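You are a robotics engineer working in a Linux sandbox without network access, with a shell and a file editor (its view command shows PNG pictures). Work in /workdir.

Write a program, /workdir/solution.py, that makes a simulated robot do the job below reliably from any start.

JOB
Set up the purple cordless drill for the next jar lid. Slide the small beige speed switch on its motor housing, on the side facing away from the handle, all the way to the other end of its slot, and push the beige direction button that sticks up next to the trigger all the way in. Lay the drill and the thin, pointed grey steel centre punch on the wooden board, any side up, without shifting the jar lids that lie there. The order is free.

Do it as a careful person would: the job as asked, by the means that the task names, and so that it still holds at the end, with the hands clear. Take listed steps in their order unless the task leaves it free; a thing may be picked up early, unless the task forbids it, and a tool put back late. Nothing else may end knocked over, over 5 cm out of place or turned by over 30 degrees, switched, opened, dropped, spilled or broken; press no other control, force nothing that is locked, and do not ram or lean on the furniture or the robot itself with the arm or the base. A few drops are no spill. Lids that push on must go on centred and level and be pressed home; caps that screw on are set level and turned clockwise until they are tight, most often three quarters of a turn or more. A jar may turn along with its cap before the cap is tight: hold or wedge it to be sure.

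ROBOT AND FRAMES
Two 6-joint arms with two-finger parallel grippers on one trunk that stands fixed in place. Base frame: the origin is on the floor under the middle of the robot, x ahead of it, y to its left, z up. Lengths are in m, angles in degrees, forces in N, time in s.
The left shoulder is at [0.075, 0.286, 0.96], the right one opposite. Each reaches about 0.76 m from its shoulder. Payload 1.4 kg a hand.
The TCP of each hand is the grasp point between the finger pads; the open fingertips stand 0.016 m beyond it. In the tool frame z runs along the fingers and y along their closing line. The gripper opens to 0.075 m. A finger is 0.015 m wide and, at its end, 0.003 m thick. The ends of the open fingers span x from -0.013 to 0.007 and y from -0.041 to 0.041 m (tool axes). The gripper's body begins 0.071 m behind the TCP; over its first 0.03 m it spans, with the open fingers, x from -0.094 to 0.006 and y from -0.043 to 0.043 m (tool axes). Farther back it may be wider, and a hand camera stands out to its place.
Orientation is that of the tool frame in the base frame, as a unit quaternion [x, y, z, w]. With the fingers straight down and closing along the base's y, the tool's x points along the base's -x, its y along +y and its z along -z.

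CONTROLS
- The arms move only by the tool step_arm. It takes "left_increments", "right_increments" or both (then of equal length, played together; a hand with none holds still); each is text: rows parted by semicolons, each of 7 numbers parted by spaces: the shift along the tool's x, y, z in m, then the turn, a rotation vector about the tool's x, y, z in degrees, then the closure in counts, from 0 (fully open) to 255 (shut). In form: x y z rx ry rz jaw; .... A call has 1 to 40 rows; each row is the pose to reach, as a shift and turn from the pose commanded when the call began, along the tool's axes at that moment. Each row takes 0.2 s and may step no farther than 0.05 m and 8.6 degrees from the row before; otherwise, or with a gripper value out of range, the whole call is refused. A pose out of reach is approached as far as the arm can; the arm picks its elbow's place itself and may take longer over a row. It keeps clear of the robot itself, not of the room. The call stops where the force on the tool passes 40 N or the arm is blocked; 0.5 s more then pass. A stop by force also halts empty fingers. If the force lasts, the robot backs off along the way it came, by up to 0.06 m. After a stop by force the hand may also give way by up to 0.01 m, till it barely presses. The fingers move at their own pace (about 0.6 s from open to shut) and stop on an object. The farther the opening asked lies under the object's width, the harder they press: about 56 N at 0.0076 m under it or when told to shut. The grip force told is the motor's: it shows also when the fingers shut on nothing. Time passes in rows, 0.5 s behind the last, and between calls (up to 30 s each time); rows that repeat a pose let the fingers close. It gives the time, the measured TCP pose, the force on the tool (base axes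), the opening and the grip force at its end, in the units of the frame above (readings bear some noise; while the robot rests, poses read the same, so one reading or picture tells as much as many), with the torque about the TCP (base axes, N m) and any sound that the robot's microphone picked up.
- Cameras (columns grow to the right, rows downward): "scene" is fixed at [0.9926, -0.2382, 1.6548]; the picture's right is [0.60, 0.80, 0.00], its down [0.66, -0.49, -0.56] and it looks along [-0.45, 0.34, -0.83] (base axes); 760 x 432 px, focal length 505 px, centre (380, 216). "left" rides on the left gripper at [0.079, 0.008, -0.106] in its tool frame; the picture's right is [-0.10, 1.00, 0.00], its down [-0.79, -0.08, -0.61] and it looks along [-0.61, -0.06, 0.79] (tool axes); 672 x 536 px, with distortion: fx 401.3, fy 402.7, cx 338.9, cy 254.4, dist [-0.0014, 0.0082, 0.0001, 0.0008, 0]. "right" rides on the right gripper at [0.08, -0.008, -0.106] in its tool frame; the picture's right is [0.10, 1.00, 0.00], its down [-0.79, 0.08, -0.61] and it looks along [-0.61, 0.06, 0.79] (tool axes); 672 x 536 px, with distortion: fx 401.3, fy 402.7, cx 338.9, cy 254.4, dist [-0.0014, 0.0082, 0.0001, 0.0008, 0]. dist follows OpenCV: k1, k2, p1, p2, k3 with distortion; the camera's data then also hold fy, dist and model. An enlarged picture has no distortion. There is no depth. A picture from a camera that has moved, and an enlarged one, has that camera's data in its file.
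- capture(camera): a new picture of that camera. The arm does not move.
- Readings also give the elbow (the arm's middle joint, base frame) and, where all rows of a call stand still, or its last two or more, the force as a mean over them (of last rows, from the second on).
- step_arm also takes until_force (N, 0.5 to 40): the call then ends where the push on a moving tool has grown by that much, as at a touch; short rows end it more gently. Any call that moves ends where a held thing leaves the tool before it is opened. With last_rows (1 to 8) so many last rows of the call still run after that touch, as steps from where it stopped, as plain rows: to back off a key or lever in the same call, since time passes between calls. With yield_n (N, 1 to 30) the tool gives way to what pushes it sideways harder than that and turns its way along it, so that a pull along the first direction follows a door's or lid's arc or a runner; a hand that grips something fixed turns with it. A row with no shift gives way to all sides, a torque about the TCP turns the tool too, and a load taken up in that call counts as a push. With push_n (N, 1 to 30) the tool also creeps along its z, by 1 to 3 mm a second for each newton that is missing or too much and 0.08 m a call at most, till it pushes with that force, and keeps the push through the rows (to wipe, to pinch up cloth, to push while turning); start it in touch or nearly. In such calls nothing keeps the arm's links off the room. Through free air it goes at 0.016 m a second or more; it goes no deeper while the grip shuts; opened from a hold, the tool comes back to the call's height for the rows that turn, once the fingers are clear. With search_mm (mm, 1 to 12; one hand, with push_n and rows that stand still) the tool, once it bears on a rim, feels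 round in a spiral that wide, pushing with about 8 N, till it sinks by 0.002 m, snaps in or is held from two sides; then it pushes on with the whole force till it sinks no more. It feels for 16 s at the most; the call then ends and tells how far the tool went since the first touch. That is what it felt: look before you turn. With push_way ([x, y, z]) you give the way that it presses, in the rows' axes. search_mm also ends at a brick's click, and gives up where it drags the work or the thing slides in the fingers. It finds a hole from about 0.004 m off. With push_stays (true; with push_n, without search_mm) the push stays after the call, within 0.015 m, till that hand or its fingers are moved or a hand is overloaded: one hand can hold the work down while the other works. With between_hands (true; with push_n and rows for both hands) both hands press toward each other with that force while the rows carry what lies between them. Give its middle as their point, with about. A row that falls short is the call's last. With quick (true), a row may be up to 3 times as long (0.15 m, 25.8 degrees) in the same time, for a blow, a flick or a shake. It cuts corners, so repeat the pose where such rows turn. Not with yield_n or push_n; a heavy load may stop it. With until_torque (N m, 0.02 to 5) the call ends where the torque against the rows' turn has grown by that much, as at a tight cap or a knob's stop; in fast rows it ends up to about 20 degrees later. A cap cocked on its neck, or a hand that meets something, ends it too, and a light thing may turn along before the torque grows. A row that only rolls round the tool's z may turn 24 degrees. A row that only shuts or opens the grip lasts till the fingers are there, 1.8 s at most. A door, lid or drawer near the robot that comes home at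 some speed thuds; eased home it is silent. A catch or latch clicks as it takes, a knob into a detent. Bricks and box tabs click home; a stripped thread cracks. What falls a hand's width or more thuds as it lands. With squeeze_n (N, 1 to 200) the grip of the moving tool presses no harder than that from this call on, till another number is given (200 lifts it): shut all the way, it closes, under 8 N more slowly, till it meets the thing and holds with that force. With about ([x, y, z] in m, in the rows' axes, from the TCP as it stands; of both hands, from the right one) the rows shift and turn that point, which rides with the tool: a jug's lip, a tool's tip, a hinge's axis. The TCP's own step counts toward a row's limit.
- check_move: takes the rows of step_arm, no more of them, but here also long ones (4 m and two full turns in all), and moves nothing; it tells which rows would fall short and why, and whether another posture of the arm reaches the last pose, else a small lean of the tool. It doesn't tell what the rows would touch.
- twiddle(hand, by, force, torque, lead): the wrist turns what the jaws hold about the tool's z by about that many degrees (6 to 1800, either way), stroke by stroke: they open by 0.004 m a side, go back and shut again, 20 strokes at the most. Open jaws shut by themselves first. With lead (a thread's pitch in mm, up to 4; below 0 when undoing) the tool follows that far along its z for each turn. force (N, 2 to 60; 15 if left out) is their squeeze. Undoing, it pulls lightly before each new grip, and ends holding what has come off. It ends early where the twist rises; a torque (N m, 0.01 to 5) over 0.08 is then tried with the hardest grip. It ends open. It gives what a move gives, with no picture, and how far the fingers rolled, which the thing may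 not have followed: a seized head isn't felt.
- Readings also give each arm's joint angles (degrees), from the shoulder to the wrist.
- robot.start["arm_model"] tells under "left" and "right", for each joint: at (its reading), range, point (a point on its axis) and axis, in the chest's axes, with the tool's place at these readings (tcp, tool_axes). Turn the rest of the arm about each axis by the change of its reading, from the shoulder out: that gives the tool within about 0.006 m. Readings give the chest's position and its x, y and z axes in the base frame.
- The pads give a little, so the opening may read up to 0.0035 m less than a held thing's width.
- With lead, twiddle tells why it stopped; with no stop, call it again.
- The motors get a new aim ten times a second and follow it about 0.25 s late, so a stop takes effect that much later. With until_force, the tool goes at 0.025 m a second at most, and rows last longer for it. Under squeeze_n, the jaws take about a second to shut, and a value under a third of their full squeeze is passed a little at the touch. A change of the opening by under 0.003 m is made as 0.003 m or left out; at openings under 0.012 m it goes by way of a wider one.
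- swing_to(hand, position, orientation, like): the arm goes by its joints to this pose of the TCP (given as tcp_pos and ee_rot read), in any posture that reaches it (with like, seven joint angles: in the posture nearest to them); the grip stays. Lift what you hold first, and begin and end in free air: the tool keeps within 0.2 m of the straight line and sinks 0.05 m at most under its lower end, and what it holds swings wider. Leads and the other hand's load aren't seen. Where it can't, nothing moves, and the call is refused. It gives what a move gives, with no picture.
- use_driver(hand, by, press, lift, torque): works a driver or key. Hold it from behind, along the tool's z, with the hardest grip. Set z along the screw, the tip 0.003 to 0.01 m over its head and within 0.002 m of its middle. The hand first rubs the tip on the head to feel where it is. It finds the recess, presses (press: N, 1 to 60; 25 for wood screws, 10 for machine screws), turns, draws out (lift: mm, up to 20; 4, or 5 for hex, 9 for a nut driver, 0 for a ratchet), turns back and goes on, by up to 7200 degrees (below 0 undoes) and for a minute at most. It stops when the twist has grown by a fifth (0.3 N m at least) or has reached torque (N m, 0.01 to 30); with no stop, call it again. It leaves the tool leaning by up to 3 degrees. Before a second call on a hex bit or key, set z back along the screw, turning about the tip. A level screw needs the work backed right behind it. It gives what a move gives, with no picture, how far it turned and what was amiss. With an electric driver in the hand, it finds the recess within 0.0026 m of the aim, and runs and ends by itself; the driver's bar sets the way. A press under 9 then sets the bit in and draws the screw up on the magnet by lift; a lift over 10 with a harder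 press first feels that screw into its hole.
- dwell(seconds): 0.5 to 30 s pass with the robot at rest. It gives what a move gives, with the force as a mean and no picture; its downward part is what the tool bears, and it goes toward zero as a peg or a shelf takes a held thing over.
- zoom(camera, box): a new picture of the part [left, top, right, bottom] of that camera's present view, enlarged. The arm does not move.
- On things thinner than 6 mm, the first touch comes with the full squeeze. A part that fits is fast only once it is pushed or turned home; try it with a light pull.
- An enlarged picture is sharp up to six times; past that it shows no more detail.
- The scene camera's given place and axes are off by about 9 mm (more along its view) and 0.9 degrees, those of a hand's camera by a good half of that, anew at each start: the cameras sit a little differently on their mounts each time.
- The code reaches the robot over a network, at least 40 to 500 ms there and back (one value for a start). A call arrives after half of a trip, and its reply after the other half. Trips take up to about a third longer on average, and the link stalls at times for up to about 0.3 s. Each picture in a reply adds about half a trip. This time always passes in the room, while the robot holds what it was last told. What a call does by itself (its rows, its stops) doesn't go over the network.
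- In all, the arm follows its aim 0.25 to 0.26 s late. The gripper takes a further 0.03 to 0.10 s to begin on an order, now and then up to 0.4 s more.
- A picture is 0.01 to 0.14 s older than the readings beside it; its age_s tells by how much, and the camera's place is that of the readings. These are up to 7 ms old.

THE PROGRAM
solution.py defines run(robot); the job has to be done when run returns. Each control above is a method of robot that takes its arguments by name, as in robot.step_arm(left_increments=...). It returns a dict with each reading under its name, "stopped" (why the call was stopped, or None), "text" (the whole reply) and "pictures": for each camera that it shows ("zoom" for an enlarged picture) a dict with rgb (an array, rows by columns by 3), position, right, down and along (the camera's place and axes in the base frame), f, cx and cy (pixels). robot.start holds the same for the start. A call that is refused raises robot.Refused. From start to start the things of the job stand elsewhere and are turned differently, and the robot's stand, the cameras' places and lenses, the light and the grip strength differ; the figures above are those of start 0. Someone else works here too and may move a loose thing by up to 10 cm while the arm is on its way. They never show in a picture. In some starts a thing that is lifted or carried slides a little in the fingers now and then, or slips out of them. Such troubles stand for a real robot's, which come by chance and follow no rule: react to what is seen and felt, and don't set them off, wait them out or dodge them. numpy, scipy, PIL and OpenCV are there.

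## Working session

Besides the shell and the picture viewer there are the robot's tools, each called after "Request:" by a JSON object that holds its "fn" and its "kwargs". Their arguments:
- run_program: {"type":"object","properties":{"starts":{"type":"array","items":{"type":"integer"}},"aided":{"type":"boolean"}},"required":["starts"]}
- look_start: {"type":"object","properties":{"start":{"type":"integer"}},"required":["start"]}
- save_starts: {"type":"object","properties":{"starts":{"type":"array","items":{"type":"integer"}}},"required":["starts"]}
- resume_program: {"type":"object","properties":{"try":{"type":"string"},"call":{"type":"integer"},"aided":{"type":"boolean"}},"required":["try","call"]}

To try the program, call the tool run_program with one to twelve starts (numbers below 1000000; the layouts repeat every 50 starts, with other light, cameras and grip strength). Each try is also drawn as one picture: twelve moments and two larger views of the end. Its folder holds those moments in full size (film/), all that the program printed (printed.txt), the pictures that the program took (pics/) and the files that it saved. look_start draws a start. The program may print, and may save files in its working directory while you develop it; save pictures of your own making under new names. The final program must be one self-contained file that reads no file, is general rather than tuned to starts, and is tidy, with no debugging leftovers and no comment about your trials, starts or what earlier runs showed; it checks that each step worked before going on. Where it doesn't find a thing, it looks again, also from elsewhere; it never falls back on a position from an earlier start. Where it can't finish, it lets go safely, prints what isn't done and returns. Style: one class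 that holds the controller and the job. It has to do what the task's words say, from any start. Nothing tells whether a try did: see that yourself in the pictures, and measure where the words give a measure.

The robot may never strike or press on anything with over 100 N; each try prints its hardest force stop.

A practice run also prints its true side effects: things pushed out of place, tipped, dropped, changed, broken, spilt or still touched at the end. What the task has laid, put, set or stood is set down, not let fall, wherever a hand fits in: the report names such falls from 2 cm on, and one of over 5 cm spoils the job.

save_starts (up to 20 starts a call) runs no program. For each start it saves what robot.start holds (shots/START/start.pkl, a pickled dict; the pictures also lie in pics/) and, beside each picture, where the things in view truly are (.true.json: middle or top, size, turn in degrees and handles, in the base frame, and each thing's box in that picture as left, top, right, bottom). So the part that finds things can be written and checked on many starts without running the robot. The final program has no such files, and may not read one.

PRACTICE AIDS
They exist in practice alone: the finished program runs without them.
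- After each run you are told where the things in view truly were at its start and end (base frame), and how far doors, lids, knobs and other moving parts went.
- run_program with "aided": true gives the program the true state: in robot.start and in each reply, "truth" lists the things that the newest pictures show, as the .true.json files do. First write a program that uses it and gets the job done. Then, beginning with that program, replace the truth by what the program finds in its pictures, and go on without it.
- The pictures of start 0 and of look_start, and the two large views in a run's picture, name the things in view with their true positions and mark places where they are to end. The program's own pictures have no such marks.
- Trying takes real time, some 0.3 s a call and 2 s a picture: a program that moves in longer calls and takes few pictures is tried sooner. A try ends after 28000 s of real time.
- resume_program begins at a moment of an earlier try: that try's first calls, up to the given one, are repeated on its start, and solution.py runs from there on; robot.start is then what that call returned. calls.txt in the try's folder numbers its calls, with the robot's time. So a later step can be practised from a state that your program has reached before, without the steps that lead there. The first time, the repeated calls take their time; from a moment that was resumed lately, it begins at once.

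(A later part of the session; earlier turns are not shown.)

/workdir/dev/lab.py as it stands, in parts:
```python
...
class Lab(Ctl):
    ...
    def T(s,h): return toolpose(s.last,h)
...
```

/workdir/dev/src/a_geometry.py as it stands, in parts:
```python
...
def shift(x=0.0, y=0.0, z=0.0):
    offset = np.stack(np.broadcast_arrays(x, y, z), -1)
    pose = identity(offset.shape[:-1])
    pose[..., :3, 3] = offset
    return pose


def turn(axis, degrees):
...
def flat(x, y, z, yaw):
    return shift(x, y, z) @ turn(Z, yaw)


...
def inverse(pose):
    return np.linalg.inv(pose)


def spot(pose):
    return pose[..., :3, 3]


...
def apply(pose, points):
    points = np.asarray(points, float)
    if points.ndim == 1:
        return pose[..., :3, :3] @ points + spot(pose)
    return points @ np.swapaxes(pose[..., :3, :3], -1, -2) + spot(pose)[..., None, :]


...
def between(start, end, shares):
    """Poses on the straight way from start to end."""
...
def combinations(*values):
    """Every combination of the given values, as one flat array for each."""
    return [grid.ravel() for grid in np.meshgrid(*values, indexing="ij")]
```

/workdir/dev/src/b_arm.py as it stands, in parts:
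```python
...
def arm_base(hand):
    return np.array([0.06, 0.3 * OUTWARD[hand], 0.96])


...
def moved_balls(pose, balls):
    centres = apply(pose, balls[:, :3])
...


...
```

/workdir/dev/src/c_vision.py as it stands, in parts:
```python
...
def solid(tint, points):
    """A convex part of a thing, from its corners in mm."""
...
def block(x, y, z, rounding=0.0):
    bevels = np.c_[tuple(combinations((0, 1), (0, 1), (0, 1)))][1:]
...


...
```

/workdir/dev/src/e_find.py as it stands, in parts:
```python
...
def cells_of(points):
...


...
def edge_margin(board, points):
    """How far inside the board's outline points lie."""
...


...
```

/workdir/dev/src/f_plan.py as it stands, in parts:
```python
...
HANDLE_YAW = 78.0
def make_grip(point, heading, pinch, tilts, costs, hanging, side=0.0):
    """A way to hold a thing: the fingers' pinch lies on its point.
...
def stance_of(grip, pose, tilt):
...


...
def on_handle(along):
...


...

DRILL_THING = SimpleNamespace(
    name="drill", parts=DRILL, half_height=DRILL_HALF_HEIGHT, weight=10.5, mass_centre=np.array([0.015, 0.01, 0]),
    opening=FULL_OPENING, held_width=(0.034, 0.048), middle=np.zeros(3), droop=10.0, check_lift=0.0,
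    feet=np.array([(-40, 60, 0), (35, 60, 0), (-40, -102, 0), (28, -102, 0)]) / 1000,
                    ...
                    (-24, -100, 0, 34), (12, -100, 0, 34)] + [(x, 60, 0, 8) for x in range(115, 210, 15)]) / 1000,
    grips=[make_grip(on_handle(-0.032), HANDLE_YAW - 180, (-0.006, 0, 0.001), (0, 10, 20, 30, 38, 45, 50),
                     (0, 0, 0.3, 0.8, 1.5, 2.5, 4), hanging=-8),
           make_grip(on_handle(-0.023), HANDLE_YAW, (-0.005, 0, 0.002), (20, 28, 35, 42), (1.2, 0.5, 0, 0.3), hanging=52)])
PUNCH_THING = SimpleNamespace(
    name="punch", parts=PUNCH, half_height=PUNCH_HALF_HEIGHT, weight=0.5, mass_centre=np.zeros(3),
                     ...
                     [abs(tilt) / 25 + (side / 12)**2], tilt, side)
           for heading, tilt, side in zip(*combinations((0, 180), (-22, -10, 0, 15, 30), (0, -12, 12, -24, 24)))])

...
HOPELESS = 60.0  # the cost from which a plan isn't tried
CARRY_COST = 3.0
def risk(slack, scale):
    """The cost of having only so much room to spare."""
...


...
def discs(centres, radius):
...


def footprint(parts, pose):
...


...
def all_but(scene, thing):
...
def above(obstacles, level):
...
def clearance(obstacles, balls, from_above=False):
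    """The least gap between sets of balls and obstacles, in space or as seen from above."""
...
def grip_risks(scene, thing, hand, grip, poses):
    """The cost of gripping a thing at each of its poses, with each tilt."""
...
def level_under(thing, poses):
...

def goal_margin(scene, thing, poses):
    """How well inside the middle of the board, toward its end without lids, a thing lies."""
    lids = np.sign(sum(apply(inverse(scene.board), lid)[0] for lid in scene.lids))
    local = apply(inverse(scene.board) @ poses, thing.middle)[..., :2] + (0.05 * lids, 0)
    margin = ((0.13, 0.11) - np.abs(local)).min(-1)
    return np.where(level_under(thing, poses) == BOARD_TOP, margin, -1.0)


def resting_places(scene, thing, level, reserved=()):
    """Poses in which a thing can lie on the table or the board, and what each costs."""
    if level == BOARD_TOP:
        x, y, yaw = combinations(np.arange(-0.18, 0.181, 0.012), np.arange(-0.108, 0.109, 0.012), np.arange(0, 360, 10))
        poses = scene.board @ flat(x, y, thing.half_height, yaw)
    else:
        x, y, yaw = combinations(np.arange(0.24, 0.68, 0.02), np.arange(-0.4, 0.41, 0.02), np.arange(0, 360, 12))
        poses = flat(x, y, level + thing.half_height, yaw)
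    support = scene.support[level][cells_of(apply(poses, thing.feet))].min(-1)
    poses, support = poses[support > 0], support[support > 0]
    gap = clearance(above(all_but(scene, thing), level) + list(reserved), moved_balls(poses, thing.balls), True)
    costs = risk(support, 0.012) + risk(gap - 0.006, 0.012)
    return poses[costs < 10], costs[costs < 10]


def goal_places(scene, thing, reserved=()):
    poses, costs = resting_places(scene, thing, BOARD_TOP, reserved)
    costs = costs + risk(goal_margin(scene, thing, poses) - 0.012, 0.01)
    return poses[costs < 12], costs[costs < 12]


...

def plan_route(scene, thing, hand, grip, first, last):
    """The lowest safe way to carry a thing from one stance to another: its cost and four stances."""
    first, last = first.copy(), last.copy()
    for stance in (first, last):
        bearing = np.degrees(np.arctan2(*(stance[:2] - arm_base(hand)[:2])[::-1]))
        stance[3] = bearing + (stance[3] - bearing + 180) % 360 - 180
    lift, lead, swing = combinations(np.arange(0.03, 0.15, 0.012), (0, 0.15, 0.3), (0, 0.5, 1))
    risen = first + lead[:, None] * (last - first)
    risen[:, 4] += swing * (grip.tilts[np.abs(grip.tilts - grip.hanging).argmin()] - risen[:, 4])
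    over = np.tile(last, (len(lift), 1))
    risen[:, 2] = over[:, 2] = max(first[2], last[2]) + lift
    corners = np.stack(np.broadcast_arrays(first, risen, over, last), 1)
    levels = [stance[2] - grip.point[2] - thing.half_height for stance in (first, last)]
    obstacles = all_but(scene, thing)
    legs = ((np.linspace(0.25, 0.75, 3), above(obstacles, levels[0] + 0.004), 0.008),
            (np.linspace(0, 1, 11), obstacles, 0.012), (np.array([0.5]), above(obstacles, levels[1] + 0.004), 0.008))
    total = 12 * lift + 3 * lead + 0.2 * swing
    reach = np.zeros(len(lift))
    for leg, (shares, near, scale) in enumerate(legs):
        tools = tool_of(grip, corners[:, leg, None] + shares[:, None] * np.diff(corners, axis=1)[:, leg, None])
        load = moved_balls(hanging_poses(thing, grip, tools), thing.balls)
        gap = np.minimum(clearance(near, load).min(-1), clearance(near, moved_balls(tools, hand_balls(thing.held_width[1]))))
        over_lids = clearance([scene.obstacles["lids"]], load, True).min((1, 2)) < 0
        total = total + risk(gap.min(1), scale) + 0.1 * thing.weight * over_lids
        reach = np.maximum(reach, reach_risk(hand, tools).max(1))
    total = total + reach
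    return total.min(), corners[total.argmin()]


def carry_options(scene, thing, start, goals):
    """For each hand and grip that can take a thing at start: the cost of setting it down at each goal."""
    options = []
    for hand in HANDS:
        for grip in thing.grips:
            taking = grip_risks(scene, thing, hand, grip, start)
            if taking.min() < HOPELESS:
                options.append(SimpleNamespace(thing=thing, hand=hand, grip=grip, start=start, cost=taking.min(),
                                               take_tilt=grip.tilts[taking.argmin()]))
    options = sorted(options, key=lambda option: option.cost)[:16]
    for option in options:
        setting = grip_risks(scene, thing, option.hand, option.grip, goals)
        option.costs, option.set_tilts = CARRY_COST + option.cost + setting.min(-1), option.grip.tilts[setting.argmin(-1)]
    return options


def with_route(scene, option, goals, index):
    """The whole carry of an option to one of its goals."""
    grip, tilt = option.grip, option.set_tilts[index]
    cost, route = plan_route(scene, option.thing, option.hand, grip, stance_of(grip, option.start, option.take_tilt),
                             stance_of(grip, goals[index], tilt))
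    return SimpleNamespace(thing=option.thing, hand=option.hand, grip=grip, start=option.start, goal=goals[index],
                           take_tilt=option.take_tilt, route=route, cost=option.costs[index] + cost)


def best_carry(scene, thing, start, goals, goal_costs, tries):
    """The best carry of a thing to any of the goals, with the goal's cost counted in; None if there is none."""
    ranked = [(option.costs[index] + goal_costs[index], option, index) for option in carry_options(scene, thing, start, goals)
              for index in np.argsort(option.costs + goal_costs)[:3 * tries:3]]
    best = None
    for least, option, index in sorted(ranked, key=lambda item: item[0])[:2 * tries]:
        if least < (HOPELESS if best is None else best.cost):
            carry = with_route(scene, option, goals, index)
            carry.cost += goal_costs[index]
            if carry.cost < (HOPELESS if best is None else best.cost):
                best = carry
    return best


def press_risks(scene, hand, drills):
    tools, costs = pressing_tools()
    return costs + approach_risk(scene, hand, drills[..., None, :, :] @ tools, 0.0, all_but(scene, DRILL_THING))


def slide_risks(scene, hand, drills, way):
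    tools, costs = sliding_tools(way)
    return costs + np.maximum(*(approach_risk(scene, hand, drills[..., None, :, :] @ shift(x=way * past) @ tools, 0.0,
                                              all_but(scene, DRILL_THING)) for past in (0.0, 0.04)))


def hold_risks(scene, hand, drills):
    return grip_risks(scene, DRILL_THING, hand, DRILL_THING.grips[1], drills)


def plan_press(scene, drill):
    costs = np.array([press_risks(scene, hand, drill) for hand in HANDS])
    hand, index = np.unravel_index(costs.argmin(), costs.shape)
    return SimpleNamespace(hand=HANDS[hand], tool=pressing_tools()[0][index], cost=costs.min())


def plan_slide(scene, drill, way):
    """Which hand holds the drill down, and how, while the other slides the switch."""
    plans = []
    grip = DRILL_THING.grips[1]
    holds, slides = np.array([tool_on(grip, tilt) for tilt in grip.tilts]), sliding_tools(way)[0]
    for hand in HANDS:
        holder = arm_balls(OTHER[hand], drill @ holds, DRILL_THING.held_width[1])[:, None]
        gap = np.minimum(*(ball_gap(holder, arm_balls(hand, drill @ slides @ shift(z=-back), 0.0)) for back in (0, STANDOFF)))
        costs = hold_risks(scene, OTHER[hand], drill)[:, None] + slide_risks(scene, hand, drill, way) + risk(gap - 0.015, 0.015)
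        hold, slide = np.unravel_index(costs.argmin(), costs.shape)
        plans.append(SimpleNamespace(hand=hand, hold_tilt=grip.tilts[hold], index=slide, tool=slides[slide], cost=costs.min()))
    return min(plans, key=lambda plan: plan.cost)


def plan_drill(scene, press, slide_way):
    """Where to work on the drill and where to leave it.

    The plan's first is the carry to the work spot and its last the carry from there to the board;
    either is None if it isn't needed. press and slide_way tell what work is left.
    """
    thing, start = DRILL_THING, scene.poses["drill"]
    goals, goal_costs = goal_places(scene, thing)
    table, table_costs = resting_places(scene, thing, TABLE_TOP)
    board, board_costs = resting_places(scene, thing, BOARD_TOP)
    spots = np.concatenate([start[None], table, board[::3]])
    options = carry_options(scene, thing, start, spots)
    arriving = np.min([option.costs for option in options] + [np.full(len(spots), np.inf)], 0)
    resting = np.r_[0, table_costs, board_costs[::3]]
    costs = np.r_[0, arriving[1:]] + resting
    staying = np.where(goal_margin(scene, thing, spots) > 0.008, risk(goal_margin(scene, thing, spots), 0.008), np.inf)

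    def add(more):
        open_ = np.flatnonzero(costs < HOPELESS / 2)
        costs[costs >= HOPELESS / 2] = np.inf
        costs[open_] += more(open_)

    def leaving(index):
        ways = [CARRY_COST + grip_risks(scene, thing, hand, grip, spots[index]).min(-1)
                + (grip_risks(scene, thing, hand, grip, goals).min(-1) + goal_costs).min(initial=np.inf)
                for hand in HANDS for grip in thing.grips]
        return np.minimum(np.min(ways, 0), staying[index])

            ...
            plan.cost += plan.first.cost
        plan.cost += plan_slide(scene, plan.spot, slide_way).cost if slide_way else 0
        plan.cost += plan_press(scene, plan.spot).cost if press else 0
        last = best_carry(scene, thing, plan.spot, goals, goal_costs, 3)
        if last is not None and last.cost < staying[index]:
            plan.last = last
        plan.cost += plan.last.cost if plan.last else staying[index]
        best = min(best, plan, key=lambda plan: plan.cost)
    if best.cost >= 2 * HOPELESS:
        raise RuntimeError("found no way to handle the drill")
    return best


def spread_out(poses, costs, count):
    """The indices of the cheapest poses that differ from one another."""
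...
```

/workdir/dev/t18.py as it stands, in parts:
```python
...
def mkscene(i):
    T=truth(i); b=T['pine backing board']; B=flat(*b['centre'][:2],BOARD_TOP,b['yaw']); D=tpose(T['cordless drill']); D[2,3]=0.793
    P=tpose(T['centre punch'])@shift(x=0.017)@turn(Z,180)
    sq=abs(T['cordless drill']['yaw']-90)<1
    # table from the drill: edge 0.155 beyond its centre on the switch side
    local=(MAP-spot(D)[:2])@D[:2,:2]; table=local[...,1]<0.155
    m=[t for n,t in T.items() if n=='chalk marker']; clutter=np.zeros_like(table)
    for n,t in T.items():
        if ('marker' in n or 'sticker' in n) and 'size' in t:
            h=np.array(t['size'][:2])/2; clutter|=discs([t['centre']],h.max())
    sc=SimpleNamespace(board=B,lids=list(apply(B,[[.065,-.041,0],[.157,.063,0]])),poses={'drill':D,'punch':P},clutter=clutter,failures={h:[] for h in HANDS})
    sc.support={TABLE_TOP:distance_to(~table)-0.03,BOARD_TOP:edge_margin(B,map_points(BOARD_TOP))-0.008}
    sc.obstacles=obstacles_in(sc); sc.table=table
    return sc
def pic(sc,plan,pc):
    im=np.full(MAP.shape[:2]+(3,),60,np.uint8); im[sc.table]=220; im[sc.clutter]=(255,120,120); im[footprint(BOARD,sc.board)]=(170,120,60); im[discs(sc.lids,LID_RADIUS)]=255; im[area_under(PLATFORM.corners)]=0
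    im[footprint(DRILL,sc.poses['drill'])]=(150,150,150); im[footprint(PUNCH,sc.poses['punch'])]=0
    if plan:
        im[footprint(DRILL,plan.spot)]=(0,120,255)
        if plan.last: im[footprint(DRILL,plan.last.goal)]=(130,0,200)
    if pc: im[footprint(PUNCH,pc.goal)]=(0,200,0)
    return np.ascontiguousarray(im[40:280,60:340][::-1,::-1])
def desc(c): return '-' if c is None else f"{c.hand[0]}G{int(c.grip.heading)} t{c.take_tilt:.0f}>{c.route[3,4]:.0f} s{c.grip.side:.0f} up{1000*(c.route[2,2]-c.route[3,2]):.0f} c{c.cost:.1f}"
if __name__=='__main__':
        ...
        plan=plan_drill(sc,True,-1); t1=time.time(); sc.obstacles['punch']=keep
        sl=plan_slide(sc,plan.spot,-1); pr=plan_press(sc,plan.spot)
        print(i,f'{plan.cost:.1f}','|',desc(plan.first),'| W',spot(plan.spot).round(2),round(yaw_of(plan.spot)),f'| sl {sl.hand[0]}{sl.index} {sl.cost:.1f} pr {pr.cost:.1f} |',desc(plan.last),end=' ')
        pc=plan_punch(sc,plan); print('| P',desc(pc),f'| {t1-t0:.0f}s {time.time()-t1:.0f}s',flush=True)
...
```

View /workdir/view/m.png

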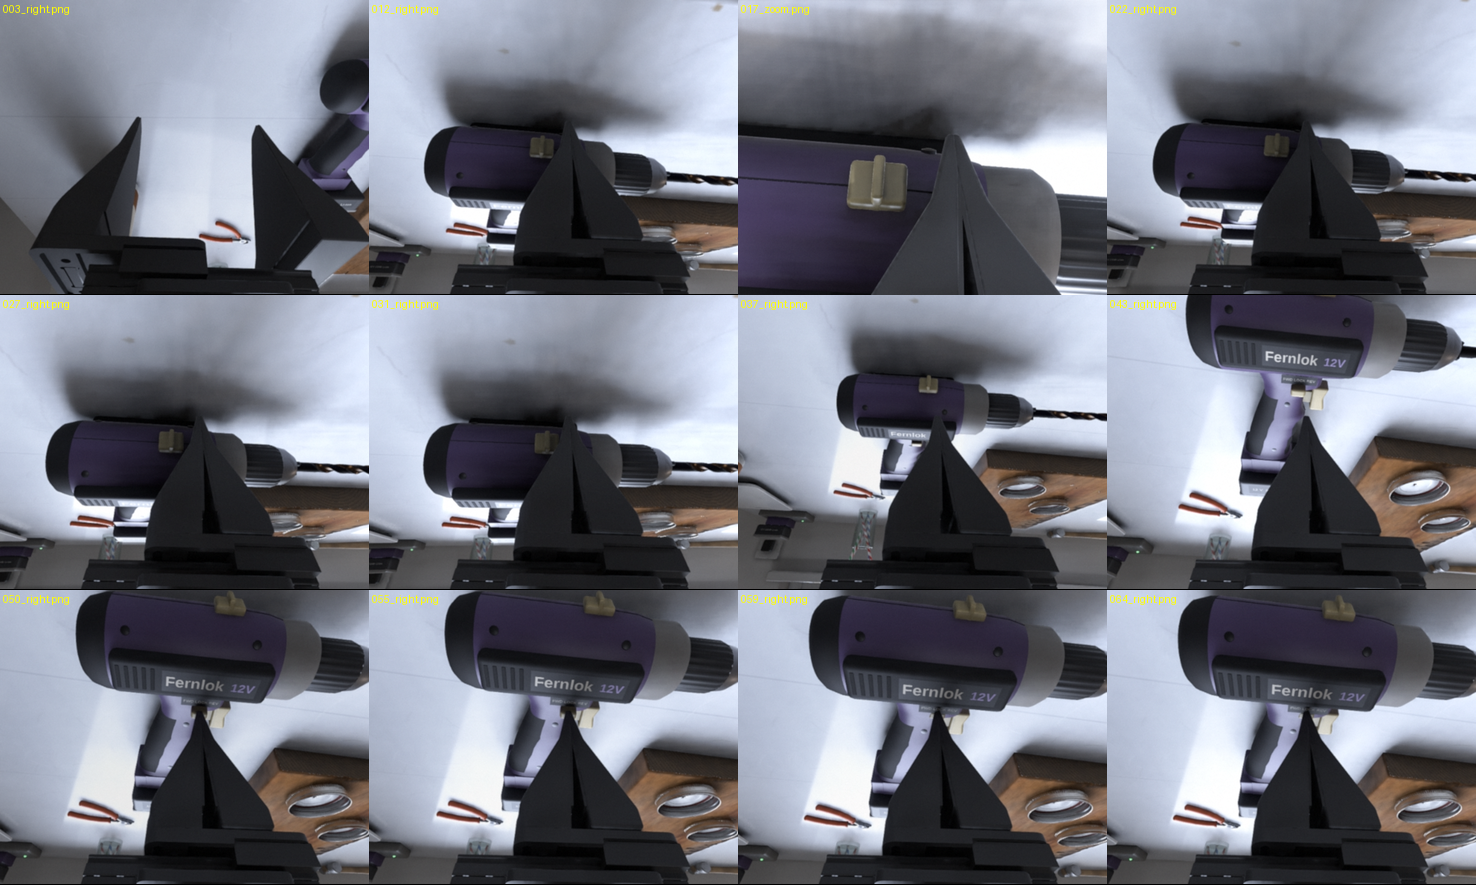

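```bash
cd /workdir/dev && python3 - <<'E'
import re
p='src/f_plan.py'; s=open(p).read()
s=s.replace('''    grips=[make_grip(on_handle(-0.032), HANDLE_YAW - 180, (-0.006, 0, 0.001), (0, 10, 20, 30, 38, 45, 50),
                     (0, 0, 0.3, 0.8, 1.5, 2.5, 4), hanging=-8),
           make_grip(on_handle(-0.023), HANDLE_YAW, (-0.005, 0, 0.002), (20, 28, 35, 42), (1.2, 0.5, 0, 0.3), hanging=52)])
''','''    grips=[FROM_MOTOR, FROM_BATTERY])
''')
s=s.replace('''DRILL_THING = SimpleNamespace(''','''FROM_MOTOR = make_grip(on_handle(-0.032), HANDLE_YAW - 180, (-0.006, 0, 0.001), (0, 10, 20, 30, 38),
                       (0, 0, 0.3, 0.8, 2), hanging=-8)
FROM_BATTERY = make_grip(on_handle(-0.023), HANDLE_YAW, (-0.005, 0, 0.002), (20, 28, 35, 42, 48),
                         (1.2, 0.5, 0, 0.5, 3), hanging=52)
COLLAR_GRIPS = [make_grip((0.059, 0.0605, 0), heading, (-0.002, 0, 0.004), [tilt], [(side / 12)**2 + tilt / 40], tilt, side)
                for heading, tilts in ((180, (10, 20, 30, 38)), (0, (0, 15)))
                for tilt, side in zip(*combinations(tilts, (0, -10, 10, -16, 16)))]
DRILL_THING = SimpleNamespace(''')
s=s.replace("held_width=(0.034, 0.048)","held_width=(0.034, 0.056)")
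s=s.replace("(-22, -10, 0, 15, 30), (0, -12","(-22, -10, 0, 15, 30, 38), (0, -12")
a=s.index("def goal_margin"); b=s.index("def resting_places")
s=s[:a]+'''def goal_risk(scene, thing, poses):
    """The cost of leaving a thing at poses. Best is the middle of the board, toward its end without lids."""
    lids = np.sign(sum(apply(inverse(scene.board), lid)[0] for lid in scene.lids))
    local = apply(inverse(scene.board) @ poses, thing.middle)[..., :2] + (0.05 * lids, 0)
    margin = ((0.13, 0.11) - np.abs(local)).min(-1)
    on_board = (level_under(thing, poses) == BOARD_TOP) & (edge_margin(scene.board, apply(poses, thing.feet)).min(-1) > -0.01)
    return np.where(on_board, 8 * np.exp(-np.maximum(margin, 0) / 0.015) - 400 * np.minimum(margin, 0), np.inf)


'''+s[b:]
s=s.replace('''    support = scene.support[level][cells_of(apply(poses, thing.feet))].min(-1)
    poses, support = poses[support > 0], support[support > 0]
    gap = clearance(above(all_but(scene, thing), level) + list(reserved), moved_balls(poses, thing.balls), True)
    costs = risk(support, 0.012) + risk(gap - 0.006, 0.012)
    return poses[costs < 10], costs[costs < 10]
''','''    poses = poses[scene.support[level][cells_of(apply(poses, thing.feet))].min(-1) > 0]
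    costs = resting_risk(scene, thing, level, poses, reserved)
    return poses[costs < 10], costs[costs < 10]
''')
s=s.replace('''def resting_places(''','''def resting_risk(scene, thing, level, poses, reserved=()):
    support = scene.support[level][cells_of(apply(poses, thing.feet))].min(-1)
    gap = clearance(above(all_but(scene, thing), level) + list(reserved), moved_balls(poses, thing.balls), True)
    return risk(support, 0.012) + risk(gap, 0.016)


def resting_places(''')
s=s.replace('''    costs = costs + risk(goal_margin(scene, thing, poses) - 0.012, 0.01)
    return poses[costs < 12], costs[costs < 12]
''','''    costs = costs + goal_risk(scene, thing, poses)
    return poses[costs < 25], costs[costs < 25]
''')
s=s.replace("grip_risks(scene, DRILL_THING, hand, DRILL_THING.grips[1], drills)","grip_risks(scene, DRILL_THING, hand, FROM_BATTERY, drills)")
s=s.replace("    grip = DRILL_THING.grips[1]\n","    grip = FROM_BATTERY\n")
s=s.replace('''def plan_drill(scene, press, slide_way):
    """Where to work on the drill and where to leave it.

    The plan's first is the carry to the work spot and its last the carry from there to the board;
    either is None if it isn't needed. press and slide_way tell what work is left.
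    """
    thing, start = DRILL_THING, scene.poses["drill"]
''','''def plan_carries(scene, start, press, slide_way):
    """Where to work on a drill that lies at start, and where to leave it.

    The plan's first is the carry to the work spot and its last the carry from there to the board;
    either is None if it isn't needed. press and slide_way tell what work is left.
    """
    thing = DRILL_THING
''')
s=s.replace("    staying = np.where(goal_margin(scene, thing, spots) > 0.008, risk(goal_margin(scene, thing, spots), 0.008), np.inf)\n","    staying = goal_risk(scene, thing, spots)\n")
s=s.replace('''    def leaving(index):
        ways = [CARRY_COST + grip_risks(scene, thing, hand, grip, spots[index]).min(-1)
                + (grip_risks(scene, thing, hand, grip, goals).min(-1) + goal_costs).min(initial=np.inf)
                for hand in HANDS for grip in thing.grips]
''','''    def leaving(index):
        ways = [CARRY_COST + grip_risks(scene, thing, hand, grip, spots[index]).min(-1)
                + (grip_risks(scene, thing, hand, grip, goals).min(-1) + goal_costs).min(initial=np.inf)
                for hand in HANDS for grip in thing.grips]
''')
s=s.replace('''    if best.cost >= 2 * HOPELESS:
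        raise RuntimeError("found no way to handle the drill")
    return best
''','''    return best


def drags(scene, work_left):
    """A few short drags of the drill by its collar, to where it is easier to take or better to leave."""
    thing, start = DRILL_THING, scene.poses["drill"]
    level, collar = float(level_under(thing, start)), shift(*COLLAR_GRIPS[0].point)
    x, y, yaw = combinations(np.arange(-0.1, 0.101, 0.02), np.arange(-0.1, 0.101, 0.02), np.arange(-45, 46, 15))
    shares = np.linspace(0, 1, 5)[:, None]
    ways = shift(shares * x, shares * y) @ start @ collar @ turn(Z, shares * yaw) @ inverse(collar)
    resting = resting_risk(scene, thing, level, ways)
    costs = CARRY_COST + 10 * np.hypot(x, y) + np.abs(yaw) / 30 + np.maximum(resting.max(0) - resting[0], resting[-1])
    goals = ways[-1]
    taking = np.min([grip_risks(scene, thing, hand, grip, goals).min(-1) for hand in HANDS for grip in thing.grips], 0)
    after = np.minimum(CARRY_COST + 2 * taking, np.inf if work_left else goal_risk(scene, thing, goals))
    options = carry_options(scene, thing, COLLAR_GRIPS, start, goals)
    found = []
    for index in spread_out(goals, costs + after + np.min([option.costs for option in options], 0), 3) if options else []:
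        option = min(options, key=lambda option: option.costs[index])
        route = route_ends(option, goals[index], option.take_tilt)
        found.append(make_carry(option, goals[index], route, costs[index] + option.costs[index] - CARRY_COST))
    return found


def plan_drill(scene, press, slide_way):
    """The best plan for the drill; its first may also be a drag."""
    best = plan_carries(scene, scene.poses["drill"], press, slide_way)
    for drag in drags(scene, press or slide_way) if best.cost > 7 * (1 + press + abs(slide_way)) else []:
        plan = plan_carries(scene, drag.goal, press, slide_way)
        plan.first, plan.cost = drag, plan.cost + drag.cost
        best = min(best, plan, key=lambda plan: plan.cost)
    if best.cost >= 2 * HOPELESS:
        raise RuntimeError("found no way to handle the drill")
    return best
''')
s=s.replace('''def plan_route(scene, thing, hand, grip, first, last):
    """The lowest safe way to carry a thing from one stance to another: its cost and four stances."""
    first, last = first.copy(), last.copy()
    for stance in (first, last):
        bearing = np.degrees(np.arctan2(*(stance[:2] - arm_base(hand)[:2])[::-1]))
        stance[3] = bearing + (stance[3] - bearing + 180) % 360 - 180
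''','''def route_ends(option, goal, set_tilt):
    """The first and the last stance of a carry, with headings that the wrist can turn between."""
    ends = np.array([stance_of(option.grip, option.start, option.take_tilt), stance_of(option.grip, goal, set_tilt)])
    bearings = np.degrees(np.arctan2(*(ends[:, :2] - arm_base(option.hand)[:2]).T[::-1]))
    ends[:, 3] = bearings + (ends[:, 3] - bearings + 180) % 360 - 180
    return ends


def plan_route(scene, thing, hand, grip, first, last):
    """The lowest safe way to carry a thing from one stance to another: its cost and four stances."""
''')
s=s.replace("def carry_options(scene, thing, start, goals):","def carry_options(scene, thing, grips, start, goals):").replace("        for grip in thing.grips:\n            taking","        for grip in grips:\n            taking")
s=s.replace("carry_options(scene, thing, start, goals)\n","carry_options(scene, thing, thing.grips, start, goals)\n").replace("carry_options(scene, thing, start, spots)","carry_options(scene, thing, thing.grips, start, spots)")
a=s.index("def with_route"); b=s.index("def best_carry")
s=s[:a]+'''def make_carry(option, goal, route, cost):
    return SimpleNamespace(thing=option.thing, hand=option.hand, grip=option.grip, start=option.start, goal=goal,
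                           route=route, cost=cost)


def with_route(scene, option, goals, index):
    """The whole carry of an option to one of its goals."""
    cost, route = plan_route(scene, option.thing, option.hand, option.grip,
                             *route_ends(option, goals[index], option.set_tilts[index]))
    return make_carry(option, goals[index], route, option.costs[index] + cost)


'''+s[b:]
open(p,'w').write(s)
p='t18.py'; s=open(p).read()
s=s.replace('''t{c.take_tilt:.0f}>{c.route[3,4]:.0f} s{c.grip.side:.0f} up{1000*(c.route[2,2]-c.route[3,2]):.0f}''','''t{c.route[0,4]:.0f}>{c.route[-1,4]:.0f} s{c.grip.side:.0f} up{1000*(c.route[-2,2]-c.route[-1,2]):.0f}''')
s=s.replace("h=np.array(t['size'][:2])/2; clutter|=discs([t['centre']],h.max())","h=np.array(t['size'][:2])*500; clutter|=footprint([solid('black',block((-h[0],h[0]),(-h[1],h[1]),(0,5)))],flat(*t['centre'],t.get('yaw',0)))")
s=s.replace("        im[footprint(DRILL,plan.spot)]","        if plan.first: im[footprint(DRILL,plan.first.goal)]=(0,200,200)\n        im[footprint(DRILL,plan.spot)]")
s=s.replace("sl=plan_slide(sc,plan.spot,-1); pr","sl=plan_slide(sc,plan.spot,-1); pr").replace("print(i,f'{plan.cost:.1f}','|',desc(plan.first),'| W',spot(plan.spot).round(2)","print(i,f'{plan.cost:.1f}','|',desc(plan.first),'| W',spot(plan.spot)[:2].round(2)")
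open(p,'w').write(s)
E
cat > all18.sh <<'E'
python3 t18.py $(seq 0 2 49) > /tmp/p_even.txt 2>&1 & python3 t18.py $(seq 1 2 49) > /tmp/p_odd.txt 2>&1; wait; cat /tmp/p_even.txt /tmp/p_odd.txt | sort -n
E
bash all18.sh | awk '$2>20.5 || /Error|line|no way/'
```

```text
0 24.5 | rG180 t30>30 s0 up0 c6.9 | W [0.46 0.  ] 180 | sl r0 1.2 pr 1.2 | lG78 t35>42 s0 up54 c6.6 | P lG0 t15>15 s0 up42 c10.3 | 5s 0s
3 22.0 | rG-102 t38>10 s0 up114 c10.2 | W [0.34 0.02] -144 | sl r3 2.8 pr 0.2 | lG78 t35>35 s0 up66 c7.8 | P lG180 t30>30 s0 up54 c8.6 | 5s 0s
4 23.4 | rG180 t38>38 s0 up0 c7.3 | W [0.38 0.06] -156 | sl r0 1.3 pr 0.2 | lG78 t35>35 s0 up66 c5.2 | P lG0 t38>38 s0 up54 c10.1 | 4s 0s
6 22.7 | rG180 t30>30 s0 up0 c6.3 | W [0.47 0.1 ] 178 | sl r0 1.8 pr 1.4 | - | P lG0 t-10>-10 s0 up42 c8.4 | 4s 0s
7 22.9 | rG180 t30>30 s0 up0 c7.0 | W [0.38 0.08] -156 | sl r0 2.0 pr 0.2 | lG78 t35>35 s0 up66 c5.3 | P lG0 t30>30 s0 up30 c8.3 | 4s 0s
8 27.7 | rG180 t38>38 s0 up0 c8.9 | W [0.34 0.08] -144 | sl r0 2.1 pr 0.1 | lG78 t35>35 s0 up90 c7.1 | P lG0 t0>0 s12 up42 c8.6 | 4s 0s
11 25.1 | rG-102 t30>0 s0 up102 c8.8 | W [0.32 0.  ] -132 | sl r3 4.9 pr 0.1 | lG78 t35>35 s0 up114 c7.9 | P lG0 t-10>-10 s0 up54 c7.3 | 2s 0s
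20 21.8 | rG-102 t38>10 s0 up114 c9.3 | W [ 0.42 -0.04] -168 | sl r0 1.3 pr 0.3 | lG78 t35>42 s0 up54 c10.0 | P lG0 t30>30 s0 up54 c11.8 | 6s 0s
22 24.9 | rG180 t30>30 s0 up0 c7.7 | W [0.38 0.08] -156 | sl r0 2.1 pr 0.2 | lG78 t35>35 s0 up102 c6.9 | P lG180 t30>30 s0 up66 c8.1 | 5s 0s
23 found no way to handle the drill
26 31.9 | rG180 t30>30 s0 up0 c6.3 | W [0.4 0. ] -168 | sl r0 1.2 pr 0.3 | lG78 t35>48 s0 up54 c15.6 | P lG180 t0>0 s-12 up78 c19.9 | 5s 0s
27 24.1 | rG180 t30>30 s0 up0 c7.1 | W [0.38 0.08] -156 | sl r0 1.3 pr 0.2 | lG78 t35>35 s0 up102 c7.1 | P lG180 t38>38 s0 up54 c10.5 | 6s 0s
28 26.2 | rG180 t30>30 s0 up0 c6.3 | W [0.34 0.  ] -144 | sl r3 2.9 pr 0.2 | lG78 t35>35 s0 up90 c7.2 | P lG180 t15>15 s0 up66 c8.2 | 3s 0s
29 24.9 | rG180 t30>30 s0 up0 c7.7 | W [0.38 0.08] -156 | sl r0 1.3 pr 0.2 | lG78 t35>35 s0 up102 c6.9 | P lG0 t30>30 s0 up54 c8.1 | 5s 0s
31 22.4 | rG-102 t38>10 s0 up114 c10.0 | W [0.34 0.  ] -144 | sl r3 2.6 pr 0.2 | lG78 t35>42 s0 up66 c8.0 | P lG0 t-10>-10 s0 up66 c9.0 | 5s 0s
32 29.3 | rG180 t30>30 s0 up0 c6.6 | W [ 0.53 -0.04] -172 | sl r1 4.7 pr 1.8 | - | P lG180 t0>0 s0 up54 c8.0 | 1s 0s
34 28.0 | rG180 t38>38 s0 up0 c7.5 | W [0.38 0.02] -144 | sl r3 2.5 pr 0.6 | lG78 t35>35 s0 up66 c5.2 | P lG0 t30>30 s0 up42 c8.3 | 4s 0s
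35 23.3 | rG180 t38>38 s0 up0 c7.3 | W [0.38 0.08] -156 | sl r0 1.3 pr 0.2 | lG78 t35>35 s0 up66 c5.2 | P lG0 t0>0 s-12 up30 c8.9 | 4s 0s
38 29.9 | rG180 t30>30 s0 up0 c6.4 | W [0.38 0.  ] -156 | sl r0 1.7 pr 0.3 | lG78 t35>42 s0 up54 c12.5 | P lG0 t38>38 s0 up54 c10.1 | 4s 0s
39 25.8 | rG180 t38>38 s0 up0 c8.1 | W [0.38 0.08] -156 | sl r0 1.3 pr 0.2 | lG78 t35>35 s0 up90 c6.8 | P lG180 t30>30 s0 up54 c8.8 | 4s 0s
40 22.8 | rG180 t30>30 s0 up0 c6.1 | W [0.38 0.06] -156 | sl r0 2.0 pr 0.2 | lG78 t35>35 s0 up90 c6.8 | P lG180 t38>38 s0 up66 c8.7 | 5s 0s
41 39.6 | rG180 t30>30 s0 up0 c6.5 | W [0.3  0.16] -132 | sl r3 5.7 pr 0.1 | lG78 t28>42 s0 up78 c10.7 | P rG0 t38>38 s0 up54 c9.5 | 1s 0s
44 27.5 | rG180 t30>30 s0 up0 c6.3 | W [ 0.42 -0.02] -168 | sl r0 2.1 pr 0.4 | lG78 t35>42 s0 up66 c11.8 | P lG180 t38>38 s0 up30 c13.5 | 5s 0s
45 21.6 | rG180 t30>30 s0 up0 c6.4 | W [0.38 0.  ] -156 | sl r0 1.7 pr 0.3 | lG78 t35>35 s0 up66 c5.2 | P lG0 t15>15 s0 up30 c7.3 | 5s 0s
47 22.8 | rG180 t30>30 s0 up0 c6.3 | W [ 0.44 -0.06] -168 | sl r0 1.5 pr 0.3 | lG78 t35>42 s0 up54 c6.3 | P lG180 t38>38 s0 up78 c12.0 | 5s 0s
```

```bash
cd /workdir/dev; cat t16.py | head -30; python3 - <<'E'
import cv2,numpy as np
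a=cv2.imread('/workdir/runs/008_start23/pics/067_zoom.png'); b=cv2.imread('/workdir/runs/008_start23/pics/066_right.png'); c=cv2.imread('/workdir/runs/008_start23/pics/043_right.png')
g=lambda x:(255*(x/255.)**.7).astype(np.uint8)
r=lambda x:cv2.resize(g(x),(480,480*x.shape[0]//x.shape[1]),interpolation=cv2.INTER_CUBIC)[:380]
L=[r(a),r(b[120:280,260:460]),r(c[110:270,260:460])]; h=min(x.shape[0] for x in L)
cv2.imwrite('/workdir/view/m.png',np.hstack([x[:h] for x in L]))
E
```

```text
from t14 import *
ims=[];labs=[]
for i in (1,2,4,7,13,19,24,30,33,37,42,44):
    L=pickle.load(open(f'/workdir/runs/015_start{i}/log.pkl','rb')); k=[t for t,o in L].index('scene'); s={**L[k-1][1],**L[k][1]}; v=sview(s)
    C=camera_correction(make_view(s['pictures']['scene'],identity())); T=truth(i)
    for t,o in L:
        if t.startswith('zoom') and t[5:] in T:
            z=make_view(o['pictures']['zoom'],C); g=tpose(T[t[5:]])@(turn(Z,90) if 'marker' in t else shift(x=0.017)@turn(Z,180)); t0=time.time(); f=fit_punch(z,g,0.03)
            print(i,t,round(f.quality,2),np.array(f.dbg),round(f.seen,2),(spot(inverse(g)@f.pose)*1000).round(),round(wrap(yaw_of(f.pose)-yaw_of(g))),round(time.time()-t0,2))
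            ims.append(cv2.resize(draw(z,[(PUNCH,f.pose)],2),(480,340),interpolation=cv2.INTER_AREA)); labs.append(i)
mont(ims,4,'/workdir/view/p.png',1,labs)
ims=[]
for i in (1,2,4,7,13,19,24,30,33,37,42,44):
    L=pickle.load(open(f'/workdir/runs/015_start{i}/log.pkl','rb')); T=truth(i)
    for t,o in L:
        if t=='punch':
            z=make_view(list(o['pictures'].values())[0],identity()); g=tpose(T['centre punch'])@shift(x=0.017)@turn(Z,180); f=fit_punch(z,g,0.03)
            print(i,t,round(f.quality,2),np.array(f.dbg),round(f.seen,2),(spot(inverse(g)@f.pose)*1000).round(),round(wrap(yaw_of(f.pose)-yaw_of(g))))
            ims.append(draw(z,[(PUNCH,f.pose)],1)[:330,170:500])
mont(ims,6,'/workdir/view/p2.png',0.9)
```

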